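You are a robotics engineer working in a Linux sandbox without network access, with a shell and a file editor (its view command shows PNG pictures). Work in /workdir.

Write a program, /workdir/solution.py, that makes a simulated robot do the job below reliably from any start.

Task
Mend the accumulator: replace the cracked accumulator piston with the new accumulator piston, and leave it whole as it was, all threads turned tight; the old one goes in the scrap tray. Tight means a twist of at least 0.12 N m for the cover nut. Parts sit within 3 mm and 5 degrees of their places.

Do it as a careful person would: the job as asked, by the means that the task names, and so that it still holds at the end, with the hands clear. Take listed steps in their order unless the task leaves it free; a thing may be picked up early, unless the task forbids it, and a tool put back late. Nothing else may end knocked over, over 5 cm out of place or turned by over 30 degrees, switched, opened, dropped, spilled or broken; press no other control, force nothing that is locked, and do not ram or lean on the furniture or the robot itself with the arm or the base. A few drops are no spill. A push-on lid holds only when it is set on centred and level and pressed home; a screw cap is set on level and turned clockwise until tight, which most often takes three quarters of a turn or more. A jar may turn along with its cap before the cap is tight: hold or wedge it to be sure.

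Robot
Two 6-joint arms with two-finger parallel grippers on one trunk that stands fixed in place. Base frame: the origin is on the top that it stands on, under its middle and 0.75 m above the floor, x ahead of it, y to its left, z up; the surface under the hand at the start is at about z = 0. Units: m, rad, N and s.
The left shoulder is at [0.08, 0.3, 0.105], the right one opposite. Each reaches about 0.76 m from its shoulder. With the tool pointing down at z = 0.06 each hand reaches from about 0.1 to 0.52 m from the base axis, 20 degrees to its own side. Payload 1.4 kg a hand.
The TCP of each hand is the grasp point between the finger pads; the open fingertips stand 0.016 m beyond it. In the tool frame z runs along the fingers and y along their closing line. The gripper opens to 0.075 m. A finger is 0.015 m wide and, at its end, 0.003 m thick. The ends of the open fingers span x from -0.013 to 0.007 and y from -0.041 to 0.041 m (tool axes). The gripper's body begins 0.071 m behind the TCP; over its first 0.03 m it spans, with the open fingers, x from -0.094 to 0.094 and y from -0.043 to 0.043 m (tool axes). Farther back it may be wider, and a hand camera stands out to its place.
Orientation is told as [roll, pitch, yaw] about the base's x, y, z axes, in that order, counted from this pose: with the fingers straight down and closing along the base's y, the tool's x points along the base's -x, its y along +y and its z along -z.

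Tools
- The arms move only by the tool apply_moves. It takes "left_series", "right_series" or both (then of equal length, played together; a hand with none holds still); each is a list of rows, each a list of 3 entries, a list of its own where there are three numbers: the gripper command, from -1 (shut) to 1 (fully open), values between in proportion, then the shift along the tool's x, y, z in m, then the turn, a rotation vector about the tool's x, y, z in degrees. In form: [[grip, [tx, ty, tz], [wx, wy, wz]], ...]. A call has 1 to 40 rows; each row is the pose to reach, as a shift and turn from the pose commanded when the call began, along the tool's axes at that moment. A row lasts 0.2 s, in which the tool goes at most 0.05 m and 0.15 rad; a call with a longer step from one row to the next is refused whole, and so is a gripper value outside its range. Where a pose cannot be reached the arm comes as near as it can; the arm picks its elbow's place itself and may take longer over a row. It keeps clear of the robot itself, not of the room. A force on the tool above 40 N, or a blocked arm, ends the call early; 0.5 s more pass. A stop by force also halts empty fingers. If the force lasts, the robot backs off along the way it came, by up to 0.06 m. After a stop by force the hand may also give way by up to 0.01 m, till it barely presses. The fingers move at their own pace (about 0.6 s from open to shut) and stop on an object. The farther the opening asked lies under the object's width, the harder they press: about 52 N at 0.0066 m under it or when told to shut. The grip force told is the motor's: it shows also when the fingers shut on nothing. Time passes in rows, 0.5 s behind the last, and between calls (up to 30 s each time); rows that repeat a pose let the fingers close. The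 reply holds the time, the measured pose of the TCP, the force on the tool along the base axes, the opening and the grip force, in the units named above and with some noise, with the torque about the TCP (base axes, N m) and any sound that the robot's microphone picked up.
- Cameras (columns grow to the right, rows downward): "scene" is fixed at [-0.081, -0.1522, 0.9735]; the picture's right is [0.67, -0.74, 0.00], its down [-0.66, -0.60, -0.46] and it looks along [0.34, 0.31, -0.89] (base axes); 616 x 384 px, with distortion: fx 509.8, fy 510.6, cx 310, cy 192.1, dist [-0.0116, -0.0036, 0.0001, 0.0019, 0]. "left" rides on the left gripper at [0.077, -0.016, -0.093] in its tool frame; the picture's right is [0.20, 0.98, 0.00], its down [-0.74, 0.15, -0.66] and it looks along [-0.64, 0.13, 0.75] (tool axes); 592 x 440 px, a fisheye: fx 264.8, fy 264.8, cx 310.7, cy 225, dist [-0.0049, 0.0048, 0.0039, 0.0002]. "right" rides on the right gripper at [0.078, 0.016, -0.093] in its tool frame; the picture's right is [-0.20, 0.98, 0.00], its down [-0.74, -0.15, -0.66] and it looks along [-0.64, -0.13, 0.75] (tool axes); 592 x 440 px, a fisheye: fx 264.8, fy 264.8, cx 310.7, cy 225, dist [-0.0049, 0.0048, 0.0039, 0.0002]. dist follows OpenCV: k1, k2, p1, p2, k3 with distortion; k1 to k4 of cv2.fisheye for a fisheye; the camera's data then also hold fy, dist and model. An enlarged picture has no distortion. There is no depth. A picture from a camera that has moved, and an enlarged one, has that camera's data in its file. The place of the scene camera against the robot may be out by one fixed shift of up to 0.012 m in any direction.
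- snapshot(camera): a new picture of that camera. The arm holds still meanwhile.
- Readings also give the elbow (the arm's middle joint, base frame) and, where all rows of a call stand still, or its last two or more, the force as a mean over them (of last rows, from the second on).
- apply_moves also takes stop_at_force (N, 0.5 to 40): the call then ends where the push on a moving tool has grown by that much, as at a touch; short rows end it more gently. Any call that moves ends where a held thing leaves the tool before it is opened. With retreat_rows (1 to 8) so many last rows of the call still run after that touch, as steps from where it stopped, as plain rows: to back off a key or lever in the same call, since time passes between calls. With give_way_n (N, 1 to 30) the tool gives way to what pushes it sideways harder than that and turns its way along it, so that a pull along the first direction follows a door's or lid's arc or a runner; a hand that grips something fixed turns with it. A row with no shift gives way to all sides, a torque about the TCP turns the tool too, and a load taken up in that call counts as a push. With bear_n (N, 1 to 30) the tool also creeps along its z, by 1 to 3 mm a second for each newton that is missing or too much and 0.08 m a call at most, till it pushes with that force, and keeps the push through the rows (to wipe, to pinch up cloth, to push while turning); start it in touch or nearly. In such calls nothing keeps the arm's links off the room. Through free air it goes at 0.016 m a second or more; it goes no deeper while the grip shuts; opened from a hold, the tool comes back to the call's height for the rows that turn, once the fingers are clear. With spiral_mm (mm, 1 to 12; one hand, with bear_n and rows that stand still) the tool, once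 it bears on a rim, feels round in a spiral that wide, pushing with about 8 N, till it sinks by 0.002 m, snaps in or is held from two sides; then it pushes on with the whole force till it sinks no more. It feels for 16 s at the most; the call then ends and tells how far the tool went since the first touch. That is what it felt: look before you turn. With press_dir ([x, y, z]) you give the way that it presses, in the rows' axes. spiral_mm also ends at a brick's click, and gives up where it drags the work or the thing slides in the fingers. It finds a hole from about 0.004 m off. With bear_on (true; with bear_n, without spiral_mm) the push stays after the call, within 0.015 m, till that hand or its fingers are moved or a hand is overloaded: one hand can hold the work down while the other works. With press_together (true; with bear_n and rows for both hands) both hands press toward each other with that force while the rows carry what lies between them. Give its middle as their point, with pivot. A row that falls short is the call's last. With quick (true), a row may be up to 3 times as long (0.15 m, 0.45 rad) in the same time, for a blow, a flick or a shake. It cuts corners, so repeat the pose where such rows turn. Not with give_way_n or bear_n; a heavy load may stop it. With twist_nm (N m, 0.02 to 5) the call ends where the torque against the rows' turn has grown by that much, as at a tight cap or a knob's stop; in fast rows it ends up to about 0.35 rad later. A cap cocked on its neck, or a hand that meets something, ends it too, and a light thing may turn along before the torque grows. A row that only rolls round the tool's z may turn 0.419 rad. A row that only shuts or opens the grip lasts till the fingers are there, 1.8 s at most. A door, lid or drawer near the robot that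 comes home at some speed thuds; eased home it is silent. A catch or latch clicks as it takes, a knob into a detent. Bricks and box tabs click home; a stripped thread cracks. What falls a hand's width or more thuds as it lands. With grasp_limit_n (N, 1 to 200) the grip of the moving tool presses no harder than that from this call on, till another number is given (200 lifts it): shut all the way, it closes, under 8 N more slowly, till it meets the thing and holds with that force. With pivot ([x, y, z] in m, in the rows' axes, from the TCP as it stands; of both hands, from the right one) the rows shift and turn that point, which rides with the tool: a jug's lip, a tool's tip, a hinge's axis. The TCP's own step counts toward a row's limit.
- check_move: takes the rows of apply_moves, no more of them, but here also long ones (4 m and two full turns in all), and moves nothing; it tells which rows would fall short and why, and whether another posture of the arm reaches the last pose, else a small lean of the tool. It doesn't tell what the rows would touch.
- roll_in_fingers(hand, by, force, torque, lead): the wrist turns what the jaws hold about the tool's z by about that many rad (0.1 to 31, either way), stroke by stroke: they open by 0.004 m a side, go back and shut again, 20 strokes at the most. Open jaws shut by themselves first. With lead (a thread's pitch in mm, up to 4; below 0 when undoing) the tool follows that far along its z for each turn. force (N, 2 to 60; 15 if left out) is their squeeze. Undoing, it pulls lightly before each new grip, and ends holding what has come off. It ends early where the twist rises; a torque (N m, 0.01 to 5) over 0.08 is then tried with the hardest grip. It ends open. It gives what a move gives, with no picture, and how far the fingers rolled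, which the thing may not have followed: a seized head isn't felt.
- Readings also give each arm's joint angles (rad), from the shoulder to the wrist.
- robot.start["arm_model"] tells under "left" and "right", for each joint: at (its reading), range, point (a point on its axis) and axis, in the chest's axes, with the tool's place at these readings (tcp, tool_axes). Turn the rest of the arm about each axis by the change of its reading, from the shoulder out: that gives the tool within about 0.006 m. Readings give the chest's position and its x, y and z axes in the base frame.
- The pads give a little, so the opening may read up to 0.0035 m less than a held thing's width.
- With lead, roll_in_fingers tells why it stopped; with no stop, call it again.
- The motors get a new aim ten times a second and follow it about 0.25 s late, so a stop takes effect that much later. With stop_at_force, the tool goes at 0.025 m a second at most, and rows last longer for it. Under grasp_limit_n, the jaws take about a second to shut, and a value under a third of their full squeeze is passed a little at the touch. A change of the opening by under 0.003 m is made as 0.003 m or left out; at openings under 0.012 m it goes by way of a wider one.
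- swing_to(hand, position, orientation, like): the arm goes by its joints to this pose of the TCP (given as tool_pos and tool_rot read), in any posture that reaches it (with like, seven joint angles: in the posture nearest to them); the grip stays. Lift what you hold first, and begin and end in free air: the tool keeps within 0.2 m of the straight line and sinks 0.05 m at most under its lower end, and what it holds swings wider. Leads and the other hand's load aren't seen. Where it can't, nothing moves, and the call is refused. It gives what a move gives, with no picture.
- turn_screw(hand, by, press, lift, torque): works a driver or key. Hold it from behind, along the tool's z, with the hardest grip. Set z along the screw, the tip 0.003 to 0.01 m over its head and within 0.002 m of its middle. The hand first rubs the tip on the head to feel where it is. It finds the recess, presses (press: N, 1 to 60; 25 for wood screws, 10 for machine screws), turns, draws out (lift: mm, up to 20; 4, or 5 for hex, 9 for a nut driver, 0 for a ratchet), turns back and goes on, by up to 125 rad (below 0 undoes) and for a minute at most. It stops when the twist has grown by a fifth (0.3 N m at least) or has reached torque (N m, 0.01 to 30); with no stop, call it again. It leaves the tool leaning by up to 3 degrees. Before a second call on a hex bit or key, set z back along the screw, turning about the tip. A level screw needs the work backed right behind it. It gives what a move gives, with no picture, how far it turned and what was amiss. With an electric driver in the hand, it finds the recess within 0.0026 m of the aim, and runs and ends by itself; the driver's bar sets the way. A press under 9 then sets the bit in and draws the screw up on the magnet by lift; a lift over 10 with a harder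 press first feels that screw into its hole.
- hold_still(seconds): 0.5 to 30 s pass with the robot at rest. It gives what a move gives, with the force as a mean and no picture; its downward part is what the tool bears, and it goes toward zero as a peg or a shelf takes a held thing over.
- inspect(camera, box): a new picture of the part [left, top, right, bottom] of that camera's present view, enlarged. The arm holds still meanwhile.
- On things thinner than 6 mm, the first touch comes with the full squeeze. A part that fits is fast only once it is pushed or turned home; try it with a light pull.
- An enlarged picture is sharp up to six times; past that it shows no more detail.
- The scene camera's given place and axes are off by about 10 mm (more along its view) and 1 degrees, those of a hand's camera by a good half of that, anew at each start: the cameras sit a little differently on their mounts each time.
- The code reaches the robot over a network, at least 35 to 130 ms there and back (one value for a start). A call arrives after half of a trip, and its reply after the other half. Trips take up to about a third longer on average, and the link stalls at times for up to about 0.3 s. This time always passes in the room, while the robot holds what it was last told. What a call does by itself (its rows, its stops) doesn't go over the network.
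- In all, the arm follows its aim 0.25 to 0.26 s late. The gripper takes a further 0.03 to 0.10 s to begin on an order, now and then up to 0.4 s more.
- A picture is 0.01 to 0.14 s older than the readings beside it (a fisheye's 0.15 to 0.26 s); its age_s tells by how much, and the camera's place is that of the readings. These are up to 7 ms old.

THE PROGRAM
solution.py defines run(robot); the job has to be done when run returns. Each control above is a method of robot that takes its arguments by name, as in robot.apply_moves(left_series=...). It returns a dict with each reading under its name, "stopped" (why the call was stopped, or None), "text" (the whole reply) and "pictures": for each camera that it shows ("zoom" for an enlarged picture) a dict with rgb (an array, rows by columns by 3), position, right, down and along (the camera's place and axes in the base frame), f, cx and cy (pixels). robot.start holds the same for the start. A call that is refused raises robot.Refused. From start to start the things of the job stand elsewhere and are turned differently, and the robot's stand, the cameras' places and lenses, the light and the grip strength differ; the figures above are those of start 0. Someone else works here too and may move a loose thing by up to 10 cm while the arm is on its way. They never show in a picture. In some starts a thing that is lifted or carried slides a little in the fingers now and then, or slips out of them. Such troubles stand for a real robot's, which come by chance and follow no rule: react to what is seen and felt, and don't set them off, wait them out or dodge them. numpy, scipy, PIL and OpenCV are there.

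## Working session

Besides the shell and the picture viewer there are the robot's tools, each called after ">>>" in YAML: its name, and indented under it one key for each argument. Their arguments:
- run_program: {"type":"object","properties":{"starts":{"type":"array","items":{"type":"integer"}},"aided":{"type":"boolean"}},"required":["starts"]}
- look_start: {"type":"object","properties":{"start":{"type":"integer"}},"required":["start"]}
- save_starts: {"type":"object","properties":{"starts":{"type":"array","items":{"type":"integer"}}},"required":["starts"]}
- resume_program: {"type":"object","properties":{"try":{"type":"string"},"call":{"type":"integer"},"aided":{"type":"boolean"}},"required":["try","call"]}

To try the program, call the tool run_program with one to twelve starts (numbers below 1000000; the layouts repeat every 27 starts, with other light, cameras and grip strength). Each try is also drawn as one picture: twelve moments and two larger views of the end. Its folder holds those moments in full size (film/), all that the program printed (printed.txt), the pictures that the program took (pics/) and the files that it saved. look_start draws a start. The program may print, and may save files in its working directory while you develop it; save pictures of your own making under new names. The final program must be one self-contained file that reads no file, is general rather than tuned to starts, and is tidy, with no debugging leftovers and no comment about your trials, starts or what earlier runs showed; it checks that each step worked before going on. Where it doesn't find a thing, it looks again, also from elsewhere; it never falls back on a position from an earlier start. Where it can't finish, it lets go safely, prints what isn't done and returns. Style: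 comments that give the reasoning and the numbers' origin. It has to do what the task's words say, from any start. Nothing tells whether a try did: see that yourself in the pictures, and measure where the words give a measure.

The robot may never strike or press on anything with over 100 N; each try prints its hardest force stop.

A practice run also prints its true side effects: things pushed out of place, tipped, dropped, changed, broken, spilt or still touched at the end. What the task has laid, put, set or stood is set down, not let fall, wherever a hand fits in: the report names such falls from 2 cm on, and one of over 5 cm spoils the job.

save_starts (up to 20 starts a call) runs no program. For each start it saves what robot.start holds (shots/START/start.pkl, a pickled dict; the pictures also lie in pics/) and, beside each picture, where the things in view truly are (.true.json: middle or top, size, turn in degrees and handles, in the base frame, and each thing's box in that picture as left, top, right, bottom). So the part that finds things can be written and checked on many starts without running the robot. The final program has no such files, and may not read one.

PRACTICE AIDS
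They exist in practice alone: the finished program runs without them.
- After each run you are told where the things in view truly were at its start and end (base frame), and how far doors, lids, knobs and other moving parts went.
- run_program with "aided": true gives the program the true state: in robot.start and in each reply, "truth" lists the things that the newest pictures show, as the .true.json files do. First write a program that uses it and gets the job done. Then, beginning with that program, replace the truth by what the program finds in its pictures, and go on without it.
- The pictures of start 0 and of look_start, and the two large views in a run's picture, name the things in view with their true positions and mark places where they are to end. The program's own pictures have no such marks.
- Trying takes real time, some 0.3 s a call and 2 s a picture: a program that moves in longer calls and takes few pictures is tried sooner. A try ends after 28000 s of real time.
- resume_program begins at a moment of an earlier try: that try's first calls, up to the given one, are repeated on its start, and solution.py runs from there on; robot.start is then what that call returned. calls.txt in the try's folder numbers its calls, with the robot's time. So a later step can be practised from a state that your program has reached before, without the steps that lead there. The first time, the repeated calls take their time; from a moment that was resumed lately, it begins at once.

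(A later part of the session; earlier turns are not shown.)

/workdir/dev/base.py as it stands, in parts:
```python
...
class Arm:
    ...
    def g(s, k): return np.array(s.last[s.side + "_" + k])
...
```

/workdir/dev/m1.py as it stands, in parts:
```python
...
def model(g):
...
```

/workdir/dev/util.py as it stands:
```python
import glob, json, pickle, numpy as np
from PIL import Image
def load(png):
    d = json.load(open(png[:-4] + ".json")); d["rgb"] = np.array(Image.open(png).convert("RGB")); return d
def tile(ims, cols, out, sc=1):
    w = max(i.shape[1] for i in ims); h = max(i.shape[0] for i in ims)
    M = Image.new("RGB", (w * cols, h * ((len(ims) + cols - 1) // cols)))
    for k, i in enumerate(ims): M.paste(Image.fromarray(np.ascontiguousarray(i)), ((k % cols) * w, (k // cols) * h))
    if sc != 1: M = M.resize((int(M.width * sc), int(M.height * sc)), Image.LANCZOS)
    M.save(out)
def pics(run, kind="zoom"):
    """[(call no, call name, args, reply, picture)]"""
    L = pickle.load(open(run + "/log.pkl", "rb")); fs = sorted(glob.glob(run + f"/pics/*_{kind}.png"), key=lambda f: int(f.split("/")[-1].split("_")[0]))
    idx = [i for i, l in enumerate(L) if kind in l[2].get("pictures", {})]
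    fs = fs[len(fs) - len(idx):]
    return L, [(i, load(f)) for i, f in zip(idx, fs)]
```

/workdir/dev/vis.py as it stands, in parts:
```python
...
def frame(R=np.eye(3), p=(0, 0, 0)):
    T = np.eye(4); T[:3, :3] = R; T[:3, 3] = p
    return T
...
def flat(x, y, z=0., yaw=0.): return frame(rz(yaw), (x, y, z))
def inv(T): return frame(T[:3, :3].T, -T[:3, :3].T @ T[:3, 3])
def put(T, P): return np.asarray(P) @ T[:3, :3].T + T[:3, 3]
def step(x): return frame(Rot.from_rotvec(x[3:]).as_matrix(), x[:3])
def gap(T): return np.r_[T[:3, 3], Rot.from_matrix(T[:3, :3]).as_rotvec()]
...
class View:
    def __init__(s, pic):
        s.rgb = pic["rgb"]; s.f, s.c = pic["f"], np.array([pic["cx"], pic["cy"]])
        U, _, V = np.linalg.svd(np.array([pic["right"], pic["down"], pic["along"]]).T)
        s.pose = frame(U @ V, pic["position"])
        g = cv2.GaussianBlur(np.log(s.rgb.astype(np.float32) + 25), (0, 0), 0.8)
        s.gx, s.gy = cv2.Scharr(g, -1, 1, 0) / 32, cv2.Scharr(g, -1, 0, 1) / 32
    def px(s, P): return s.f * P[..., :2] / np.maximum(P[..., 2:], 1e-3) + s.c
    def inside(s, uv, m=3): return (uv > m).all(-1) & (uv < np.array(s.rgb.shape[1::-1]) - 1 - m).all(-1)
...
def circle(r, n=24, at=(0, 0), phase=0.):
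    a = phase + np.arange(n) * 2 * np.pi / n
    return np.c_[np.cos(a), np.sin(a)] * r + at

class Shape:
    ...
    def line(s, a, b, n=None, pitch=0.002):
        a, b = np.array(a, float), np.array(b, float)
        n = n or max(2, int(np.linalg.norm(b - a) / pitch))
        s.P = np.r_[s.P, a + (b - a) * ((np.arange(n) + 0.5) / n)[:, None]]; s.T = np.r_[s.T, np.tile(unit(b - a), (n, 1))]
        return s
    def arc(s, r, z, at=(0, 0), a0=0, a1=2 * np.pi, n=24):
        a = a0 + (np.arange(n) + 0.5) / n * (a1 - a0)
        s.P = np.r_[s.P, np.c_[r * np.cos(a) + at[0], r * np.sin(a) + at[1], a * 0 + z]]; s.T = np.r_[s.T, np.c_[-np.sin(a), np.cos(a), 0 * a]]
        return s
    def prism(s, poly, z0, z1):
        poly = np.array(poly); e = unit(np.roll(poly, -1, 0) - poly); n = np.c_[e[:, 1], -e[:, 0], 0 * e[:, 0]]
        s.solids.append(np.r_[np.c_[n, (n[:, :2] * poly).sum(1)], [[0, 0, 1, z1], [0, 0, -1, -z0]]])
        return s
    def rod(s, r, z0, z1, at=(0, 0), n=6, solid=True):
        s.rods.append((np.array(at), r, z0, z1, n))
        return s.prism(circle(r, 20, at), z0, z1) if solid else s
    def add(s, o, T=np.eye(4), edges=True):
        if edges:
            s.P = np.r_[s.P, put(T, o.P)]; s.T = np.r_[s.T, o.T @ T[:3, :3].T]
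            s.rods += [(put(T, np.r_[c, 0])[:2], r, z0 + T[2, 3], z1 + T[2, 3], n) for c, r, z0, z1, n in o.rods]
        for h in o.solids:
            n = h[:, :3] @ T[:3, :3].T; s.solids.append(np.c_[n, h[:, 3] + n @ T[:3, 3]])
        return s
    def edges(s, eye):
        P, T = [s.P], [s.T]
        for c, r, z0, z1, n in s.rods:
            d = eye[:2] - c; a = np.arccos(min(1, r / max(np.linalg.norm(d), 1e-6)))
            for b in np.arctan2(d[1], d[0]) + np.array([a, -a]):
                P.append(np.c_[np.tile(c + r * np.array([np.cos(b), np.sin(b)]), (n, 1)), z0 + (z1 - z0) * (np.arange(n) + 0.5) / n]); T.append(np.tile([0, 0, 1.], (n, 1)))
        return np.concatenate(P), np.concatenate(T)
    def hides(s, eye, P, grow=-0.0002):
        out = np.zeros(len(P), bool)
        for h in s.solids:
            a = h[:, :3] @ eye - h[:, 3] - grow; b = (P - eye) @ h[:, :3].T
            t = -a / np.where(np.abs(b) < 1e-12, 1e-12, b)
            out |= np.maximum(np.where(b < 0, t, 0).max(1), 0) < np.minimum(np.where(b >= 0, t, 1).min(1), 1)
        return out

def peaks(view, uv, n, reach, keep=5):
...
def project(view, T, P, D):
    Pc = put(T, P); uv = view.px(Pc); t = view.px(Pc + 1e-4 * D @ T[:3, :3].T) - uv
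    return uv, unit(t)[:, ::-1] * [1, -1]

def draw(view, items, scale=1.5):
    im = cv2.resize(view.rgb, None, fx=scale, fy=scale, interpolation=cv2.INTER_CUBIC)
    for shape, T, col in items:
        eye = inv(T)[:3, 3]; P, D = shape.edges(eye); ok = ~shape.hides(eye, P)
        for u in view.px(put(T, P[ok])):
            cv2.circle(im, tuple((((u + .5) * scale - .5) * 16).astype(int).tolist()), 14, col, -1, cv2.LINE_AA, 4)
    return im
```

View /workdir/v/a.png

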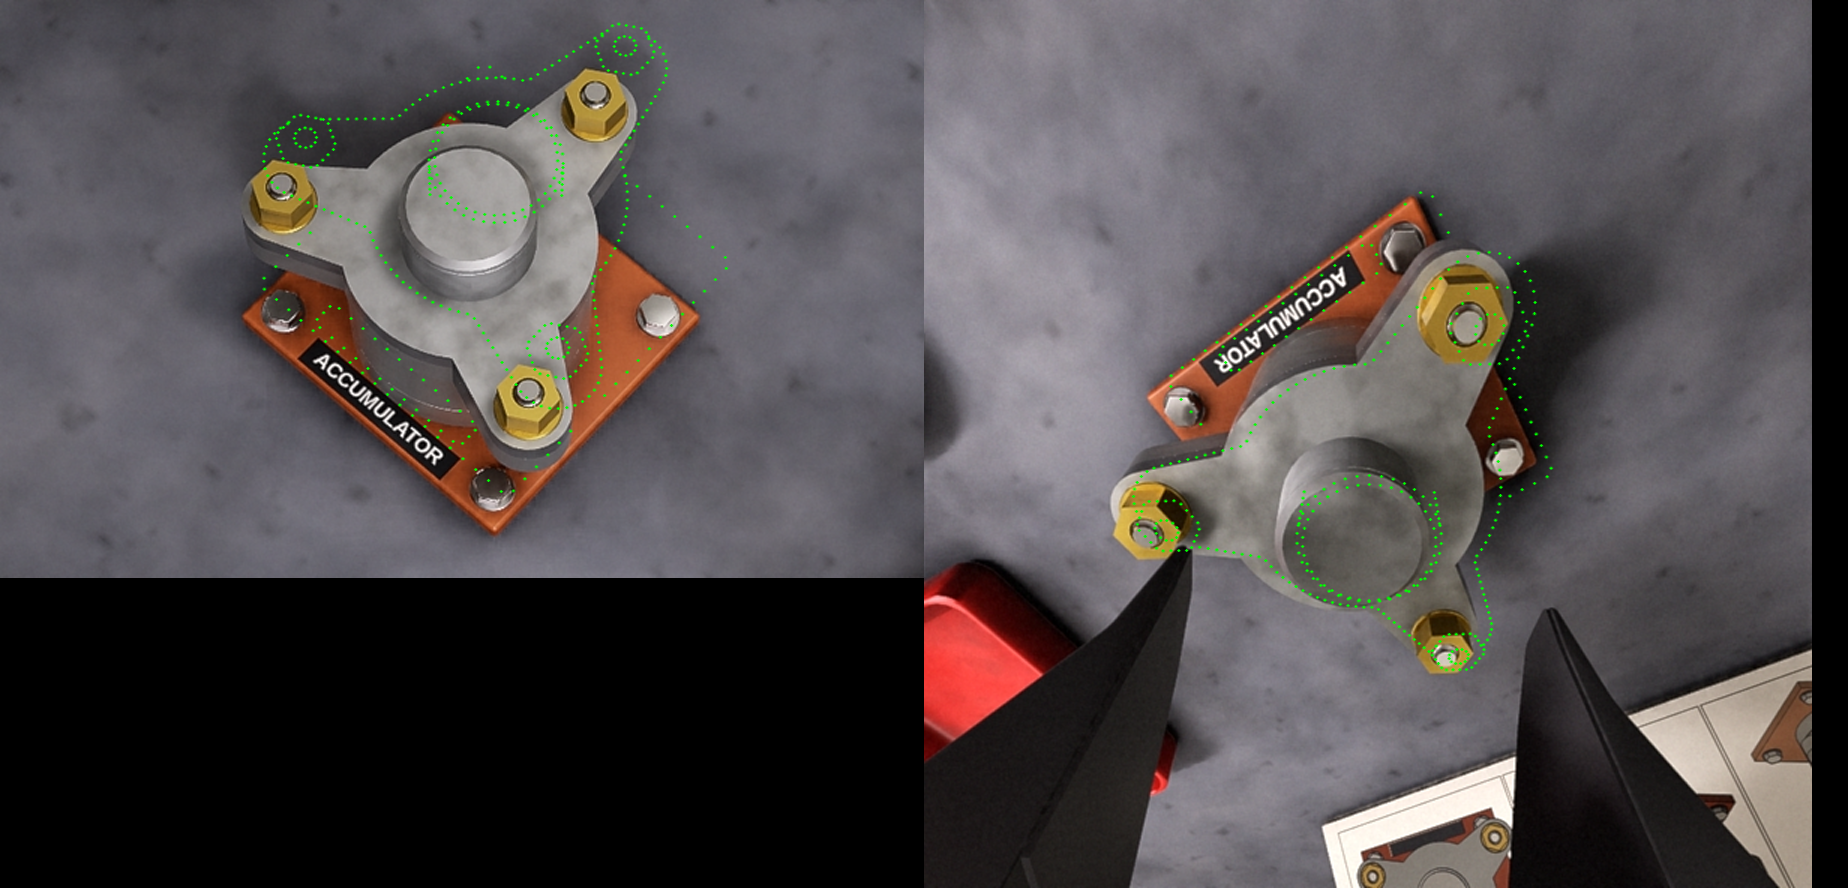

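```bash
cd /workdir; cat >> dev/vis.py <<'E'

def visible(view, shape, T, blockers=()):
    eye = inv(T)[:3, 3]; P, D = shape.edges(eye); Pc = put(T, P)
    ok = view.inside(view.px(Pc)) & (Pc[:, 2] > 0.02) & ~shape.hides(eye, P)
    for b, Tb in blockers:
        Ti = inv(Tb); ok &= ~b.hides(Ti[:3, 3], put(Ti, Pc), 0.0006)
    return P[ok], D[ok]

def shift_search(view, uv, n, reach, blur=2.0):
    """best shift in px of oriented points"""
    k = np.round(np.arctan2(n[:, 1], n[:, 0]) / np.pi * 8).astype(int) % 8
    S = np.zeros((2 * reach + 1,) * 2, np.float32)
    for b in range(8):
        a = b * np.pi / 8
        e = np.sqrt(((view.gx * np.cos(a) + view.gy * np.sin(a)) ** 2).mean(2)); x = np.sqrt(((view.gy * np.cos(a) - view.gx * np.sin(a)) ** 2).mean(2))
        e = np.maximum(e - x, 0); e = cv2.GaussianBlur(e / (e + 0.03), (0, 0), blur)
        e = np.pad(e, reach)
        for u, v in np.round(uv[k == b]).astype(int): S += e[v:v + 2 * reach + 1, u:u + 2 * reach + 1]
    v, u = np.unravel_index(S.argmax(), S.shape)
    return np.array([u, v]) - reach, S.max() / max(len(uv), 1)

def soft(off, st, d, w):
    L = st / (st + 0.03) * np.exp(-0.5 * ((off - d[:, None]) / w) ** 2)
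    tot = L.sum(1)
    return (L * off).sum(1) / (tot + 1e-9), tot / (tot + 0.1)

def fit(terms, x0, sigma, widths=(6, 4, 2.5, 1.5, 1, 0.7)):
    x = np.array(x0, float); sigma = np.array(sigma, float)
    for w in widths:
        data = []
        for view, shape, pose, blockers in terms:
            P, D = visible(view, shape, pose(x), blockers)
            if len(P):
                uv, n = project(view, pose(x), P, D); data.append((view, pose, P, uv, n) + peaks(view, uv, n, int(3 * w + 3)))
        if not data: return x, 0, None
        f = lambda x: np.concatenate([((v.px(put(pose(x), P)) - uv) * n).sum(1) for v, pose, P, uv, n, _, _ in data])
        off, st = np.concatenate([d[5] for d in data]), np.concatenate([d[6] for d in data])
        J = np.array([(f(x + 1e-6 * e) - f(x)) / 1e-6 for e in np.eye(len(x))]).T
        for _ in range(8):
            d = f(x); aim, wt = soft(off, st, d, w); wt = wt / (w + 0.5) ** 2 / 4
            H = J.T @ (J * wt[:, None]) + np.diag(sigma ** -2.)
            x = x + np.linalg.solve(H, J.T @ (wt * (aim - d)) - x / sigma ** 2)
    return x, soft(off, st, f(x), 1.0)[1].mean(), np.sqrt(np.diag(np.linalg.inv(H)))

def locate(view, shape, T, sigma, reach=0, blockers=(), widths=(6, 4, 2.5, 1.5, 1, 0.7)):
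    x = np.zeros(6)
    if reach:
        P, D = visible(view, shape, T, blockers); uv, n = project(view, T, P, D)
        d, _ = shift_search(view, uv, n, reach)
        x[:3] = T[:3, :3].T @ np.r_[d / view.f * put(T, P)[:, 2].mean(), 0]
    x, q, sd = fit([(view, shape, lambda x: T @ step(x), blockers)], x, sigma, widths)
    return T @ step(x), q, sd
E
cat > dev/bundle.py <<'E'
from vis import *
from scipy.optimize import least_squares
def bundle(model, G, keys, views, Ts, widths=(4,3,2,1.5,1,1,0.7), blockers=None, posesig=None):
    G=dict(G); Ts=list(Ts); nk=len(keys)
    for w in widths:
        s=model(G); ss=[model({**G,k:G[k]+1e-6}) for k in keys]
        N=nk+6*len(views); Js=[]; O=[]; S=[]
        for i,(v,T) in enumerate(zip(views,Ts)):
            eye=inv(T)[:3,3]; P,D=s.edges(eye); ok=~s.hides(eye,P)&v.inside(v.px(put(T,P)))
            if blockers:
                for b,Tb in blockers[i]:
                    Ti=inv(Tb); ok&=~b.hides(Ti[:3,3],put(Ti@T,P),0.0006)
            uv,n=project(v,T,P[ok],D[ok]); off,st=peaks(v,uv,n,int(3*w+3))
            J=np.zeros((ok.sum(),N))
            for k,s2 in enumerate(ss): J[:,k]=((v.px(put(T,s2.edges(eye)[0][ok]))-uv)*n).sum(1)/1e-6
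            for k in range(6): J[:,nk+6*i+k]=((v.px(put(T@step(np.eye(6)[k]*1e-6),P[ok]))-uv)*n).sum(1)/1e-6
            Js.append(J);O.append(off);S.append(st)
        J=np.concatenate(Js);O=np.concatenate(O);S=np.concatenate(S); x=np.zeros(N)
        pr=np.r_[np.full(nk,0.003),np.tile(posesig if posesig is not None else [.01,.01,.01,.1,.1,.1],len(views))]
        for _ in range(10):
            d=J@x; aim,wt=soft(O,S,d,w)
            H=J.T@(J*wt[:,None])+np.diag(pr**-2.); x=x+np.linalg.solve(H,J.T@(wt*(aim-d))-x/pr**2)
        for k,key in enumerate(keys): G[key]+=x[k]
        Ts=[T@step(x[nk+6*i:nk+6*i+6]) for i,T in enumerate(Ts)]
    print('match',soft(O,S,J@x,1)[1].mean())
    return G,Ts
E
cat > dev/m1b.py <<'E'
import sys; sys.path.insert(0,'dev')
from m1 import *; from bundle import *
np.set_printoptions(precision=2,suppress=True,linewidth=150)
L,ps=pics('runs/005_start0'); ps=ps[:12]+ps[-1:]
G.update(hexr=0.0092,disc=0.035,root=0.016,ph=np.pi/6,lx0=-0.047,lx1=-0.0375,px0=-0.05,px1=0.046)
A=flat(0.235,0.13); s=model(G)
views=[View(p) for i,p in ps]; Ts=[]
for v in views:
    T,q,sd=locate(v,s,inv(v.pose)@A,[.01,.01,.01,.05,.05,.05],50); Ts.append(T); print(round(q,2),end=' ')
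G,Ts=bundle(model,G,list(G),views,Ts)
print({k:round(float(v)*1000,2) for k,v in G.items()})
s=model(G)
for (i,p),v,T in zip(ps,views,Ts):
    C=A@inv(T); print(i,(C[:3,3]-v.pose[:3,3])*1000,np.degrees(Rot.from_matrix(C[:3,:3]@v.pose[:3,:3].T).as_rotvec()))
tile([draw(views[k],[(s,Ts[k],(0,255,0))],2.2)[a:a+800,b:b+900] for k,a,b in ((12,0,250),(3,250,200),(6,0,0),(9,250,200))],2,'v/a.png')
pickle.dump((G,Ts),open('v/m1.pkl','wb'))
E
python3 dev/m1b.py
```

```text
0.69 0.7 0.67 0.65 0.65 0.68 0.64 0.65 0.64 0.69 0.7 0.69 0.7 match 0.801956441586461
{'px0': -45.81, 'px1': 45.66, 'py': 51.12, 'pz': 3.15, 'disc': 36.26, 'ear': 12.22, 'root': 15.42, 'boss': 19.01, 'cham': 0.2, 'hexr': 9.24, 'flange': 9.5, 'stud': 2.98, 'studz': 72.89, 'lx0': -45.85, 'lx1': -35.41, 'ly': 28.48, 'ph': 521.48}
4 [ 2.71 -3.4   1.74] [2.53 0.48 0.14]
7 [ 0.72 -1.42  2.87] [ 2.74 -1.12  0.35]
10 [ 2.91 -3.37  3.03] [ 2.74 -0.47 -0.64]
13 [ 3.28 -2.51  1.26] [ 2.54  0.24 -0.19]
16 [ 2.74  0.71 -2.14] [ 1.53  0.5  -0.35]
19 [ 1.19  1.93 -4.05] [ 0.99  0.21 -0.24]
23 [ 2.14 -3.27  1.47] [ 2.71  0.08 -0.19]
26 [ 3.83 -0.84  3.87] [2.63 0.81 0.08]
29 [5.61 0.58 1.25] [1.86 0.46 0.07]
34 [-0.77  0.34  4.91] [3.26 0.78 0.81]
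37 [ 3.5  -4.33  1.27] [ 2.62 -0.15 -0.31]
40 [5.04 1.25 2.1 ] [ 0.72  0.49 -0.66]
54 [13.01  0.39 32.46] [-0.3   0.48 -0.1 ]
```

View /workdir/v/a.png

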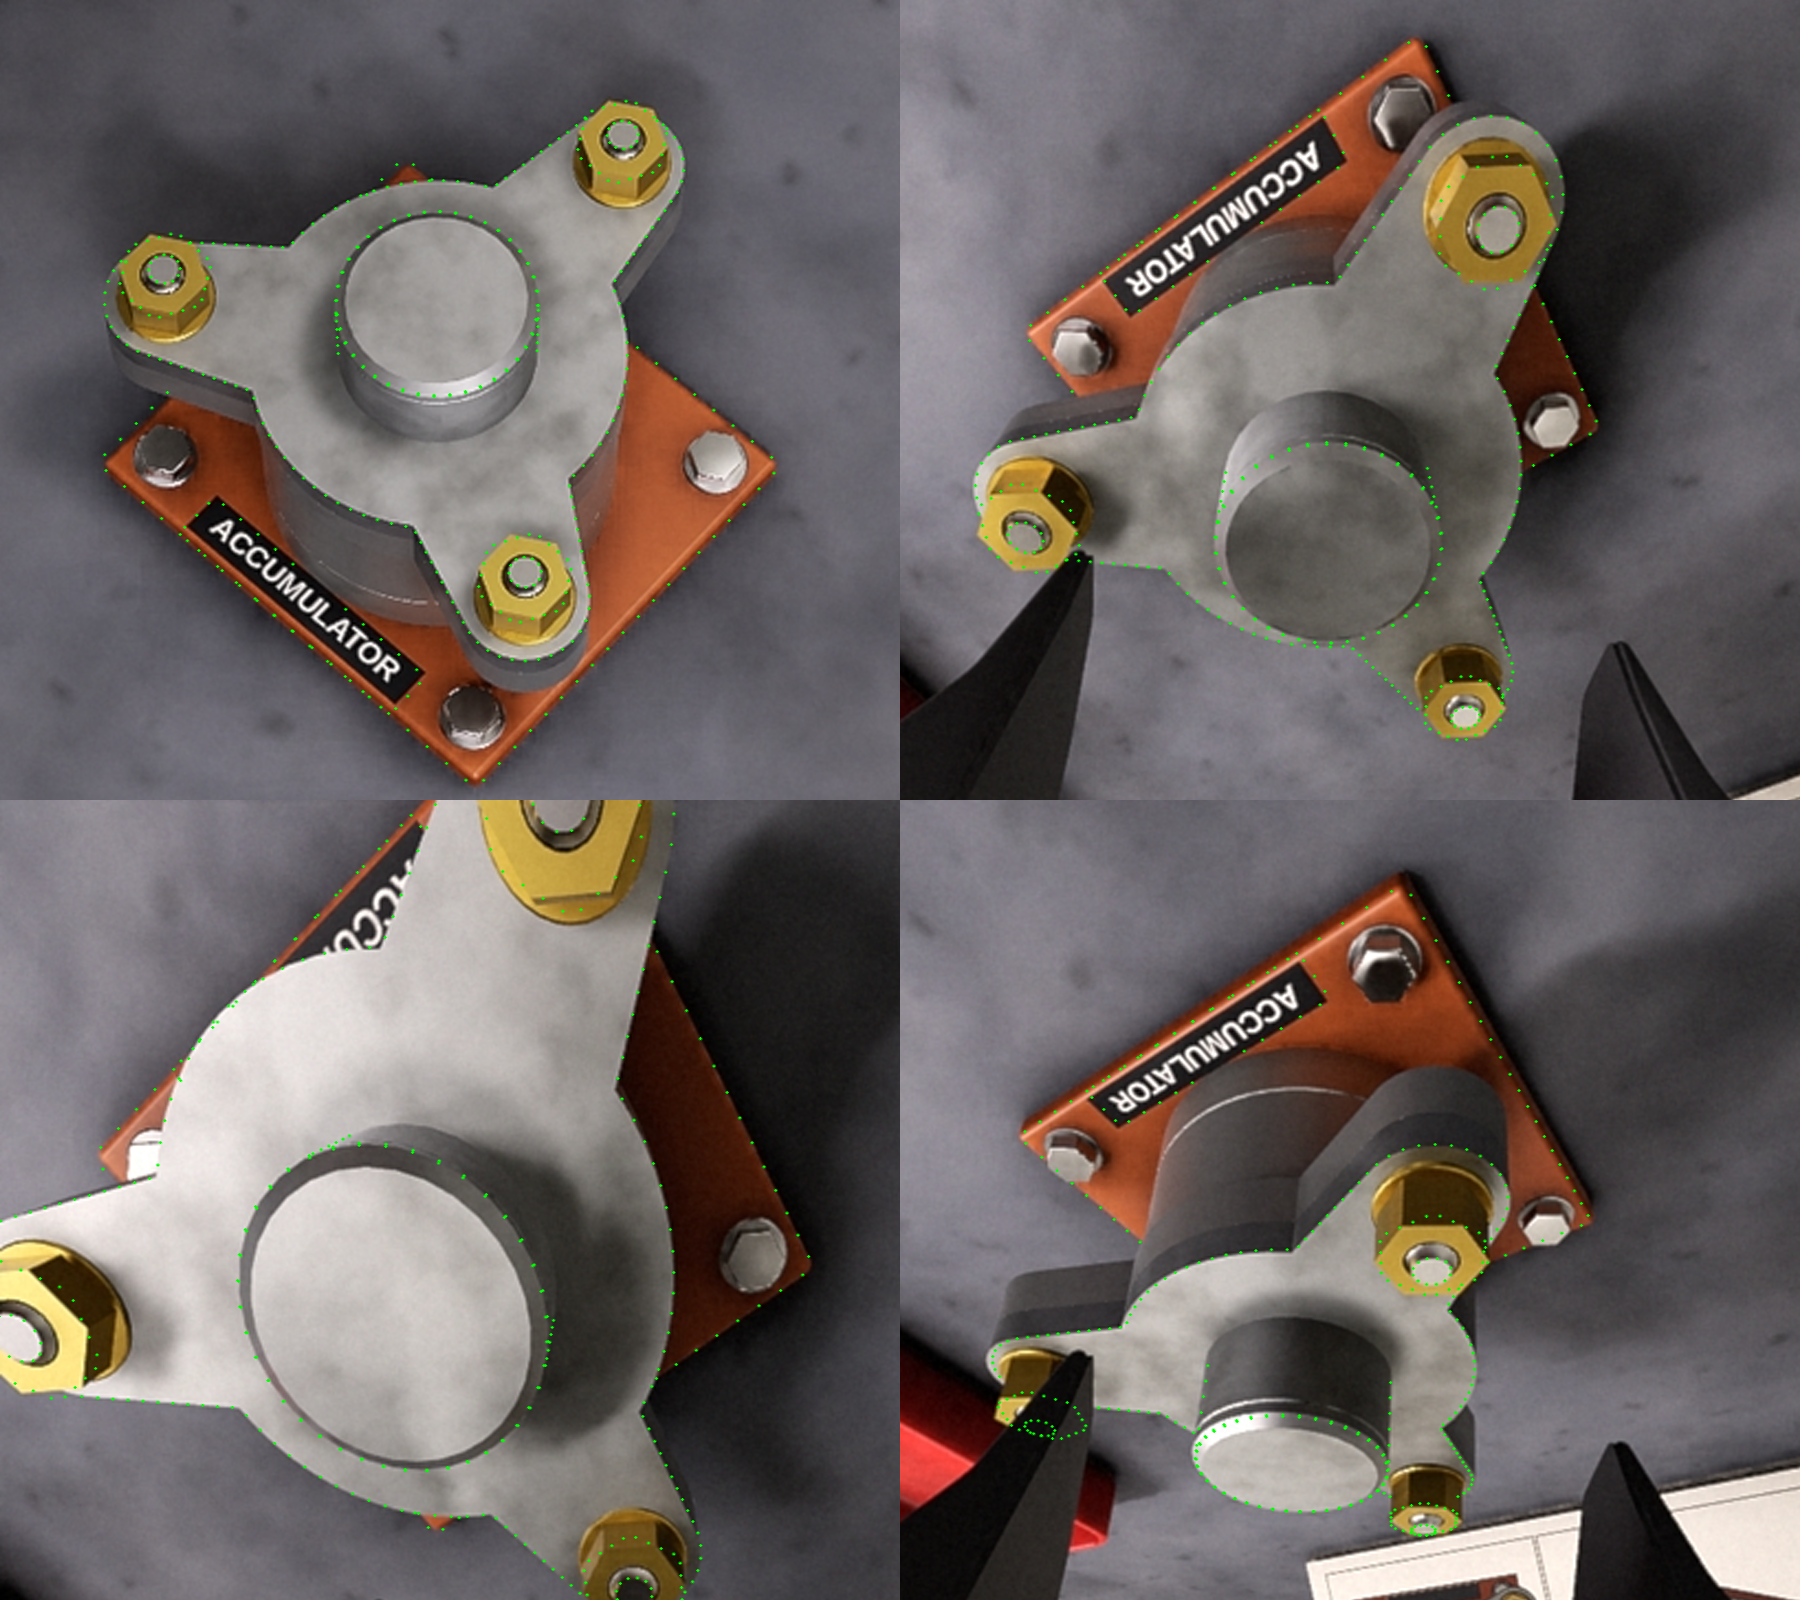

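```bash
cd /workdir; python3 - <<'E'
s=open('dev/vis.py').read()
s=s.replace("""        g = cv2.GaussianBlur(np.log(s.rgb.astype(np.float32) + 25), (0, 0), 0.8)
        s.gx, s.gy = cv2.Scharr(g, -1, 1, 0) / 32, cv2.Scharr(g, -1, 0, 1) / 32""","""        g = cv2.GaussianBlur(s.rgb.astype(np.float32), (0, 0), 0.8)
        level = 32 * (cv2.blur(g.mean(2), (31, 31))[..., None] + 25)
        s.gx, s.gy = cv2.Scharr(g, -1, 1, 0) / level, cv2.Scharr(g, -1, 0, 1) / level""")
open('dev/vis.py','w').write(s)
E
cat > dev/m2.py <<'E'
import sys; sys.path.insert(0,'dev')
from vis import *; from util import *; from bundle import *
np.set_printoptions(precision=2,suppress=True,linewidth=150)
G=dict(px=0.045,py=0.050,pz=0.0045,lz=0.006,disc=0.036,ear=0.012,root=0.0153,boss=0.019,top=0.0172,bz=0.0805,hexr=0.00924,flange=0.0095,fz=0.0605,stud=0.003,studz=0.0725,lx0=-0.044,lx1=-0.035,ly=0.028,nz=0.070,topz=0.082,bx=0.037,by=0.042,br=0.0058,boz=0.007,earz=0.043)
def model(g):
    s=Shape()
    pl=[(-g['px'],-g['py']),(g['px'],-g['py']),(g['px'],g['py']),(-g['px'],g['py'])]
    s.prism(pl,0,g['pz'])
    for i in range(4): s.line(np.r_[pl[i-1],g['pz']],np.r_[pl[i],g['pz']],20)
    pl=[(g['lx0'],-g['ly']),(g['lx1'],-g['ly']),(g['lx1'],g['ly']),(g['lx0'],g['ly'])]
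    for i in range(4): s.line(np.r_[pl[i-1],g['lz']],np.r_[pl[i],g['lz']],[4,20][i%2])
    for a in (1,-1):
        for b in (1,-1):
            s.arc(g['br'],g['boz'],(a*g['bx'],b*g['by']),n=12); s.prism(circle(0.0048,8,(a*g['bx'],b*g['by'])),0,0.0105)
    s.prism(circle(g['disc']),0,0.059)
    s.rod(g['boss'],0.059,g['bz']).arc(g['top'],g['topz'],n=40).arc(g['boss'],g['bz'],n=40).arc(g['boss']+1e-5,0.059,n=40).prism(circle(g['top']),0.07,g['topz'])
    for k in range(3):
        e=Shape(); x0=np.sqrt(g['disc']**2-g['root']**2); al=np.arctan2(g['root']-g['ear'],0.053-x0)
        a=np.linspace(-np.pi/2+al,np.pi/2-al,9); tip=np.c_[0.053+g['ear']*np.cos(a),g['ear']*np.sin(a)]
        e.prism(np.r_[[(x0,-g['root'])],tip,[(x0,g['root'])]],g['earz'],0.059)
        for z in (0.059,0.052,g['earz']):
            e.line((x0,-g['root'],z),np.r_[tip[0],z],10).line((x0,g['root'],z),np.r_[tip[-1],z],10).arc(g['ear'],z,(0.053,0),a[0],a[-1],14)
        b=np.arcsin(g['root']/g['disc']); e.arc(g['disc'],0.059,(0,0),b,2*np.pi/3-b,16)
        n=Shape(); h=circle(g['hexr'],6,(0,0),np.pi/6); n.prism(h,0.059,g['nz'])
        for i in range(6): n.line(np.r_[h[i-1],g['nz']],np.r_[h[i],g['nz']],4).line(np.r_[h[i],0.061],np.r_[h[i],g['nz']],3)
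        n.arc(g['stud'],g['studz'],n=12).arc(g['flange'],g['fz'],n=20)
        e.add(n,flat(0.053,0))
        s.add(e,flat(0,0,0,k*2*np.pi/3))
    return s
if __name__=='__main__':
    L,ps=pics('runs/005_start0'); ps=ps[:12]+ps[-1:]
    A=flat(0.235,0.13); s=model(G)
    views=[View(p) for i,p in ps]; Ts=[]
    for v in views:
        T,q,sd=locate(v,s,inv(v.pose)@A,[.01,.01,.01,.05,.05,.05],50); Ts.append(T); print(round(q,2),end=' ')
    G,Ts=bundle(model,G,list(G),views,Ts,(2,2,1.5,1,1,.7,.7))
    print({k:round(float(v)*1000,2) for k,v in G.items()})
    s=model(G)
    for (i,p),v,T in zip(ps,views,Ts):
        C=A@inv(T); print(i,(C[:3,3]-v.pose[:3,3])*1000,np.degrees(Rot.from_matrix(C[:3,:3]@v.pose[:3,:3].T).as_rotvec()))
    tile([draw(views[k],[(s,Ts[k],(0,255,0))],2.2)[a:a+800,b:b+900] for k,a,b in ((12,0,250),(9,250,200))],2,'v/a.png')
    pickle.dump((G,Ts),open('v/m2.pkl','wb'))
E
python3 dev/m2.py
```

```text
0.81 0.78 0.77 0.8 0.78 0.8 0.78 0.78 0.79 0.79 0.79 0.8 0.8 match 0.8001594921958863
{'px': 44.92, 'py': 50.05, 'pz': 4.89, 'lz': 6.09, 'disc': 36.06, 'ear': 12.01, 'root': 15.32, 'boss': 18.94, 'top': 16.96, 'bz': 80.0, 'hexr': 9.33, 'flange': 9.49, 'fz': 59.27, 'stud': 2.93, 'studz': 72.0, 'lx0': -43.79, 'lx1': -35.11, 'ly': 27.92, 'nz': 69.85, 'topz': 81.96, 'bx': 36.0, 'by': 41.03, 'br': 6.45, 'boz': 6.8, 'earz': 41.94}
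4 [ 1.01 -1.61 -1.06] [ 1.92 -0.22  0.05]
7 [1.83 0.04 0.12] [ 2.05 -0.61  0.35]
10 [ 2.09 -0.98  0.06] [ 1.71 -0.72 -0.52]
13 [ 1.91 -0.63 -1.61] [ 1.86 -0.47 -0.35]
16 [ 1.3  -0.63 -4.35] [ 2.   -0.2  -0.25]
19 [ 0.3  -0.08 -6.77] [ 1.91 -0.21 -0.22]
23 [ 1.69 -1.44 -0.47] [ 1.91 -0.1  -0.15]
26 [ 3.11  0.26 -1.43] [ 1.92 -0.1  -0.08]
29 [ 3.73  0.37 -2.41] [ 1.99 -0.65  0.06]
34 [ 1.22  1.17 -0.77] [2.29 0.12 0.42]
37 [ 2.51 -2.36 -2.18] [ 1.64 -0.37 -0.14]
40 [ 4.33 -0.71 -2.55] [ 1.29 -0.55 -0.38]
54 [ 7.83 -9.64 20.78] [ 0.4   0.06 -0.09]
```

View /workdir/v/a.png

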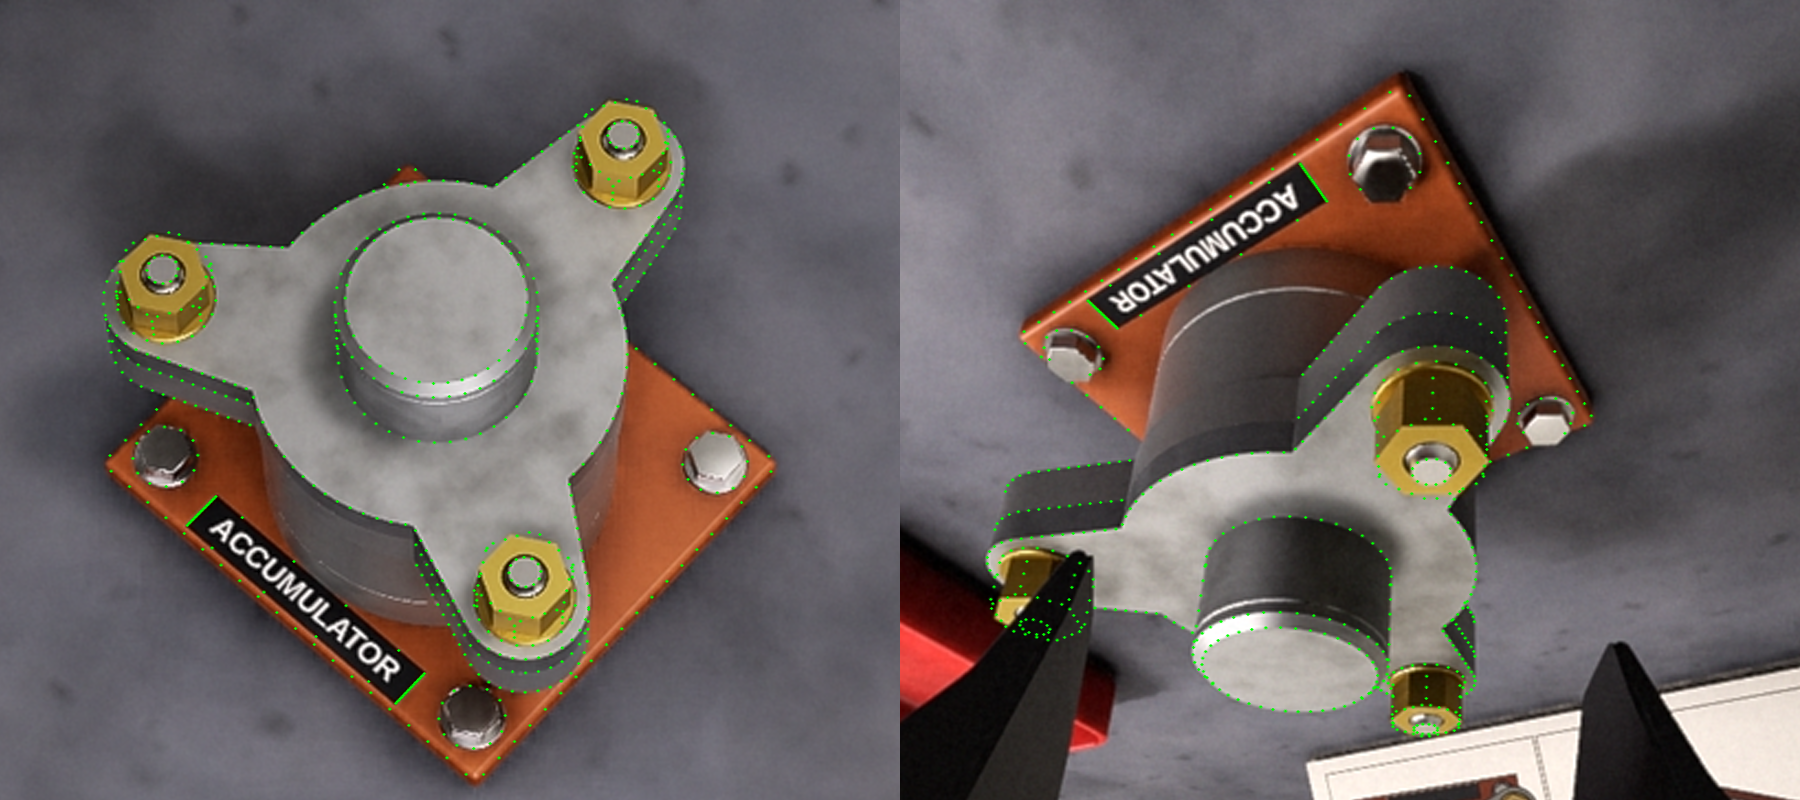

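```bash
cd /workdir; cat > dev/he.py <<'E'
import sys; sys.path.insert(0,'dev'); sys.path.insert(0,'.')
from vis import *; from util import *; from kin import fk
from scipy.optimize import least_squares
np.set_printoptions(precision=2,suppress=True,linewidth=150)
R0=np.diag([-1.,1,-1])
L,ps=pics('runs/005_start0'); ps=ps[:12]; G,Ts=pickle.load(open('v/m2.pkl','rb')); A=flat(0.235,0.13)
m=L[0][2]['arm_model']['left']
def tool(r): return frame(Rot.from_euler('xyz',r['left_tool_rot']).as_matrix()@R0,r['left_tool_pos'])
def FK(q): p,R,_=fk(m,q); U,_,V=np.linalg.svd(R); return frame(U@V,p)
Q=[];M=[];C=[]
for (i,p),T in zip(ps,Ts):
    r=L[i-1][2]; q=np.array(r['left_joint angles']); Q.append(q); M.append(tool(r)); C.append(A@inv(T))
    X=inv(tool(r))@View(p).pose
    print(gap(inv(FK(q))@tool(r))*1000, '|', gap(X)*1000, q)
X0=X
def res(x):
    dq=np.insert(x[:6],2,0); X=X0@step(x[6:12]); o=[]
    for q,Mi,Ci in zip(Q,M,C):
        T=FK(q+dq)@inv(FK(q))@Mi
        o.append(gap(inv(T)@Ci@inv(X))*[1,1,1,.15,.15,.15])
    return np.r_[np.concatenate(o)/0.0003,x[:6]/0.03,x[6:9]/0.005,x[9:12]/0.02]
r=least_squares(res,np.zeros(12)); print(np.degrees(r.x[:6]),r.x[6:9]*1000,np.degrees(r.x[9:]))
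print(r.fun[:72].reshape(-1,6)*0.3*[1,1,1,.38,.38,.38])
X=X0@step(r.x[6:]); print(X*1000); pickle.dump(X,open('v/X0.pkl','wb'))
for Mi,Ci in zip(M,C):
    T=Ci@inv(X); print((T[:3,3]-Mi[:3,3])*1000,np.degrees(Rot.from_matrix(T[:3,:3]@Mi[:3,:3].T).as_rotvec()))
E
python3 dev/he.py; python3 - <<'E'
import sys; sys.path.insert(0,'/workdir/dev')
from util import *
import cv2
ims=[np.array(Image.open(f'/workdir/shots/{s}/pics/000_left.png').convert('RGB'))[150:440,100:500] for s in (0,1,2,3,4,5,6,9)]
tile(ims,4,'/workdir/v/a.png')
E
```

```text
[-0.35 -0.21 -0.05  0.14 -0.41  1.  ] | [  78.04  -14.76  -93.3  -600.26 -488.63 1305.77] [0.78 0.05 0.   1.71 1.38 1.57 0.  ]
[ 0.09 -0.09  0.36 -0.24 -0.62 -1.99] | [  78.39  -16.17  -93.6  -598.51 -487.9  1306.02] [ 0.95 -0.1   0.    1.94  1.29  1.57 -1.44]
[-0.35  0.09  0.23  0.6   1.26 -1.  ] | [  78.65  -15.83  -93.48 -601.42 -486.9  1302.32] [ 0.88  0.02  0.    1.83  1.29  1.57 -0.68]
[ 0.4  -0.08  0.23  0.1   1.59  0.01] | [  77.55  -15.17  -93.5  -601.61 -487.43 1302.59] [0.77 0.06 0.   1.78 1.3  1.57 0.02]
[ 0.07 -0.2   0.25 -0.08 -0.28  3.01] | [  77.15  -15.08  -93.31 -600.5  -487.12 1303.26] [0.65 0.02 0.   1.83 1.3  1.57 0.7 ]
[ 0.33 -0.23 -0.12  0.66  0.07  0.  ] | [  76.39  -15.64  -93.65 -598.52 -488.2  1303.21] [ 0.59 -0.1   0.    1.94  1.3   1.57  1.43]
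[ 0.23  0.12  0.11  0.69  1.28 -0.99] | [  77.87  -15.51  -93.57 -600.62 -488.35 1304.37] [ 0.66  0.22  0.    1.64  1.28  1.57 -0.13]
[-0.1   0.04  0.22 -0.21  0.59  1.  ] | [  77.98  -15.36  -93.66 -601.44 -487.13 1301.43] [ 0.72 -0.13  0.    2.01  1.27  1.57 -0.05]
[-0.19  0.25 -0.09 -1.02  0.08  1.02] | [  78.05  -15.57  -93.6  -600.76 -488.24 1302.8 ] [0.94 0.12 0.   1.75 1.26 1.57 0.17]
[ 0.16 -0.1   0.42  0.85  0.56 -0.79] | [  77.03  -15.14  -93.11 -602.05 -490.49 1304.72] [ 0.77 -0.52  0.    2.27  0.97  1.57 -0.01]
[ 0.1  -0.22 -0.41 -0.71 -0.41  0.03] | [  78.43  -15.67  -94.5  -593.45 -486.9  1304.29] [ 0.39  0.19  0.    1.69  1.44  1.19 -0.42]
[ 0.02  0.5  -0.12 -1.84 -0.84 -0.72] | [  77.79  -14.87  -93.03 -604.53 -484.29 1302.37] [1.15 0.19 0.   1.68 1.43 1.95 0.43]
[ 0.06  0.77 -0.57  0.78  1.61 -0.08] [-1.44 -0.85  1.74] [ 0.14 -0.29 -0.06]
[[ 0.43 -1.12 -0.39  0.04  0.12 -0.06]
 [ 1.3  -0.39  1.04  0.33  0.12 -0.33]
 [-0.09 -0.04 -0.05 -0.18 -0.17  0.29]
 [-0.56 -0.23 -0.49 -0.12 -0.14  0.14]
 [ 0.62 -0.53 -0.04 -0.18 -0.07  0.07]
 [ 1.    0.28  0.16  0.13 -0.14  0.07]
 [-0.69 -1.4  -1.53  0.01  0.01  0.07]
 [-0.08  1.12  0.49  0.05  0.1  -0.2 ]
 [ 0.06  2.08 -0.26 -0.15  0.11 -0.21]
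 [ 1.61  0.27  0.61 -0.05  0.46  0.23]
 [-2.49 -0.42 -0.2  -0.12 -0.46  0.03]
 [-1.1   0.36  0.64  0.25  0.07 -0.1 ]]
[[ 203.3  -739.13 -642.14   77.  ]
 [ 979.12  153.28  133.56  -16.17]
 [  -0.29 -655.89  754.86  -91.16]
 [   0.      0.      0.   1000.  ]]
[1.69 3.04 0.12] [ 1.89 -0.32 -0.09]
[ 4.03  4.15 -0.17] [ 2.05 -0.61  0.21]
[3.1  3.14 0.49] [ 1.62 -0.8  -0.44]
[2.96 3.06 0.18] [ 1.83 -0.61 -0.29]
[ 1.61  3.4  -1.07] [ 2.06 -0.26 -0.23]
[ 1.02  3.54 -1.77] [ 1.9  -0.28 -0.23]
[1.7  2.39 0.8 ] [ 1.87 -0.2  -0.21]
[3.36 4.6  0.01] [ 1.89 -0.22  0.04]
[ 4.62  4.69 -0.47] [ 1.92 -0.75  0.08]
[ 1.81  5.   -1.22] [ 2.19 -0.11  0.33]
[ 2.62  2.28 -1.12] [ 1.6  -0.12 -0.26]
[5.09 1.55 0.68] [ 1.39 -0.84 -0.28]
```

View /workdir/v/a.png

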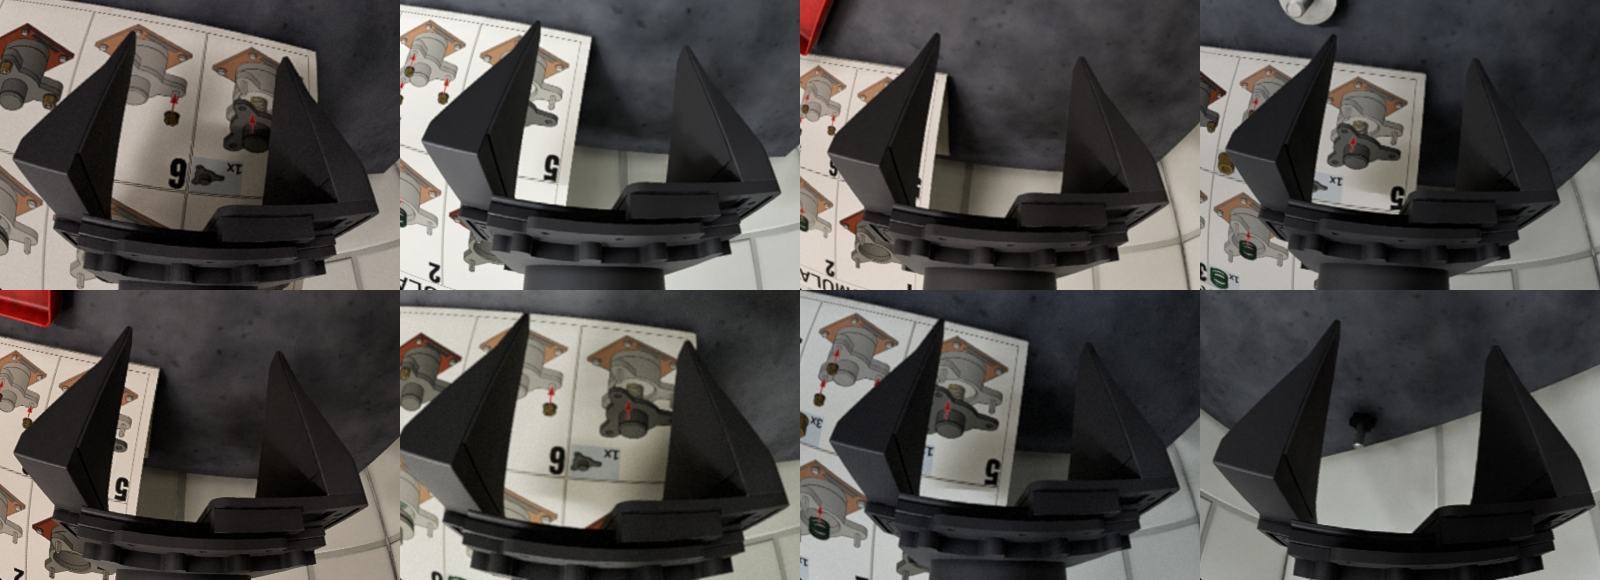

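```bash
cd /workdir; cat > dev/he.py <<'E'
import sys; sys.path.insert(0,'dev'); sys.path.insert(0,'.')
from vis import *; from util import *; from kin import fk, ik
from scipy.optimize import least_squares
np.set_printoptions(precision=2,suppress=True,linewidth=150)
R0=np.diag([-1.,1,-1])
def tool(r,s='left'): return frame(Rot.from_euler('xyz',r[s+'_tool_rot']).as_matrix()@R0,r[s+'_tool_pos'])
for side in ('left','right'):
    Xs=[]
    for s in range(27):
        d=pickle.load(open(f'shots/{s}/start.pkl','rb')); Xs.append(gap(inv(tool(d,side))@View(d['pictures'][side]).pose))
    print(np.mean(Xs,0)*1000,np.std(Xs,0)*1000)
L,ps=pics('runs/005_start0'); ps=ps[:12]; G,Ts=pickle.load(open('v/m2.pkl','rb')); A=flat(0.235,0.13)
m=L[0][2]['arm_model']['left']
def FK(q): p,R,_=fk(m,q); U,_,V=np.linalg.svd(R); return frame(U@V,p)
d=pickle.load(open(f'shots/0/start.pkl','rb')); X0=inv(tool(d))@View(d['pictures']['left']).pose
print(gap(X0)*1000)
Q=[];M=[];C=[];F=[]
for (i,p),T in zip(ps,Ts):
    r=L[i-1][2]; q=np.array(r['left_joint angles']); Q.append(q); M.append(View(p).pose@inv(X0)); C.append(A@inv(T)); F.append(r['left_contact_force'])
def res(x):
    dq=np.insert(x[:6],2,0); X=X0@step(x[6:12]); o=[]
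    for q,Mi,Ci in zip(Q,M,C):
        T=FK(q+dq)@inv(FK(q))@Mi
        o.append(gap(inv(T)@Ci@inv(X))*[1,1,1,.15,.15,.15])
    return np.r_[np.concatenate(o)/0.0003,x[:6]/0.03,x[6:9]/0.005,x[9:12]/0.02]
r=least_squares(res,np.zeros(12)); print(np.degrees(r.x[:6]),r.x[6:9]*1000,np.degrees(r.x[9:]))
print(np.c_[r.fun[:72].reshape(-1,6)*0.3*[1,1,1,.38,.38,.38],F])
X=X0@step(r.x[6:]); print(X*1000); pickle.dump(X,open('v/X0.pkl','wb'))
E
python3 dev/he.py
```

```text
[  77.46  -15.95  -93.63 -599.2  -488.02 1303.68] [0.7  0.61 0.13 1.   1.29 0.73]
[  77.5    16.05  -93.71 -514.76 -632.58 1689.7 ] [0.26 0.21 0.22 1.27 1.16 0.76]
[  76.91  -15.24  -93.56 -599.65 -487.65 1303.51]
[ 0.2   0.89 -0.17  0.29  1.51  0.23] [0.18 0.24 0.52] [ 0.04 -0.07  0.16]
[[ 0.58 -1.38 -0.65  0.03  0.13 -0.19 -3.7   2.3  -2.4 ]
 [ 1.37 -0.44  0.92  0.34  0.16 -0.47  3.   -3.3   2.9 ]
 [-0.26 -0.03 -0.14 -0.15 -0.09  0.38 -3.6   3.6  -3.  ]
 [-0.14 -0.39 -0.5  -0.1  -0.1   0.2  -3.2   3.   -3.2 ]
 [ 0.64 -0.72 -0.26 -0.14 -0.14  0.09  2.9  -4.1   3.1 ]
 [ 1.22  0.35  0.29  0.13 -0.25  0.07  4.   -2.5   2.4 ]
 [-0.47 -0.96 -1.59  0.    0.05  0.01 -5.8   2.7  -2.6 ]
 [-0.13  0.95  0.71  0.06  0.13 -0.08  4.6  -2.    1.6 ]
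 [-0.3   2.53 -0.22 -0.18  0.13 -0.18 -1.8   5.4  -2.8 ]
 [ 2.1   0.25  0.55 -0.11  0.62  0.14  0.4   0.1   2.4 ]
 [-3.25 -0.56  0.19 -0.38 -0.74 -0.01 -5.1   1.7  -1.9 ]
 [-1.36  0.37  0.65  0.49  0.1   0.05 -0.5   4.6  -1.7 ]]
[[ 200.35 -739.62 -642.51   76.43]
 [ 979.72  150.45  132.32  -14.96]
 [  -1.2  -656.    754.76  -93.33]
 [   0.      0.      0.   1000.  ]]
```

```bash
cd /workdir; cat > dev/f0.py <<'E'
import sys; sys.path.insert(0,'dev')
from vis import *; from util import *
L,ps=pics('runs/005_start0')
X=pickle.load(open('v/X0.pkl','rb'))
ims=[]
for k,w in ((5,.075),(13,.038),(15,0)):
    v=View(ps[k][1]); im=(255*(v.rgb/255.)**0.55).astype(np.uint8)
    im=cv2.resize(im,None,fx=3,fy=3,interpolation=cv2.INTER_CUBIC)
    for sg in (1,-1):
        for P in ([0,sg*w/2,0],[0,sg*w/2,0.016],[0.007,sg*w/2,0.016],[-0.013,sg*w/2,0.016]):
            u=v.px(put(inv(X),np.array(P))); cv2.circle(im,tuple(((u+.5)*3).astype(int).tolist()),3,(255,0,0),-1)
    ims.append(im[1050:1776] if k==5 else im[1050:1776,450:1338])
a=np.concatenate([ims[0],np.concatenate(ims[1:],1)],0); Image.fromarray(a).save('v/a.png')
E
python3 dev/f0.py
```

```text
(no output)
```

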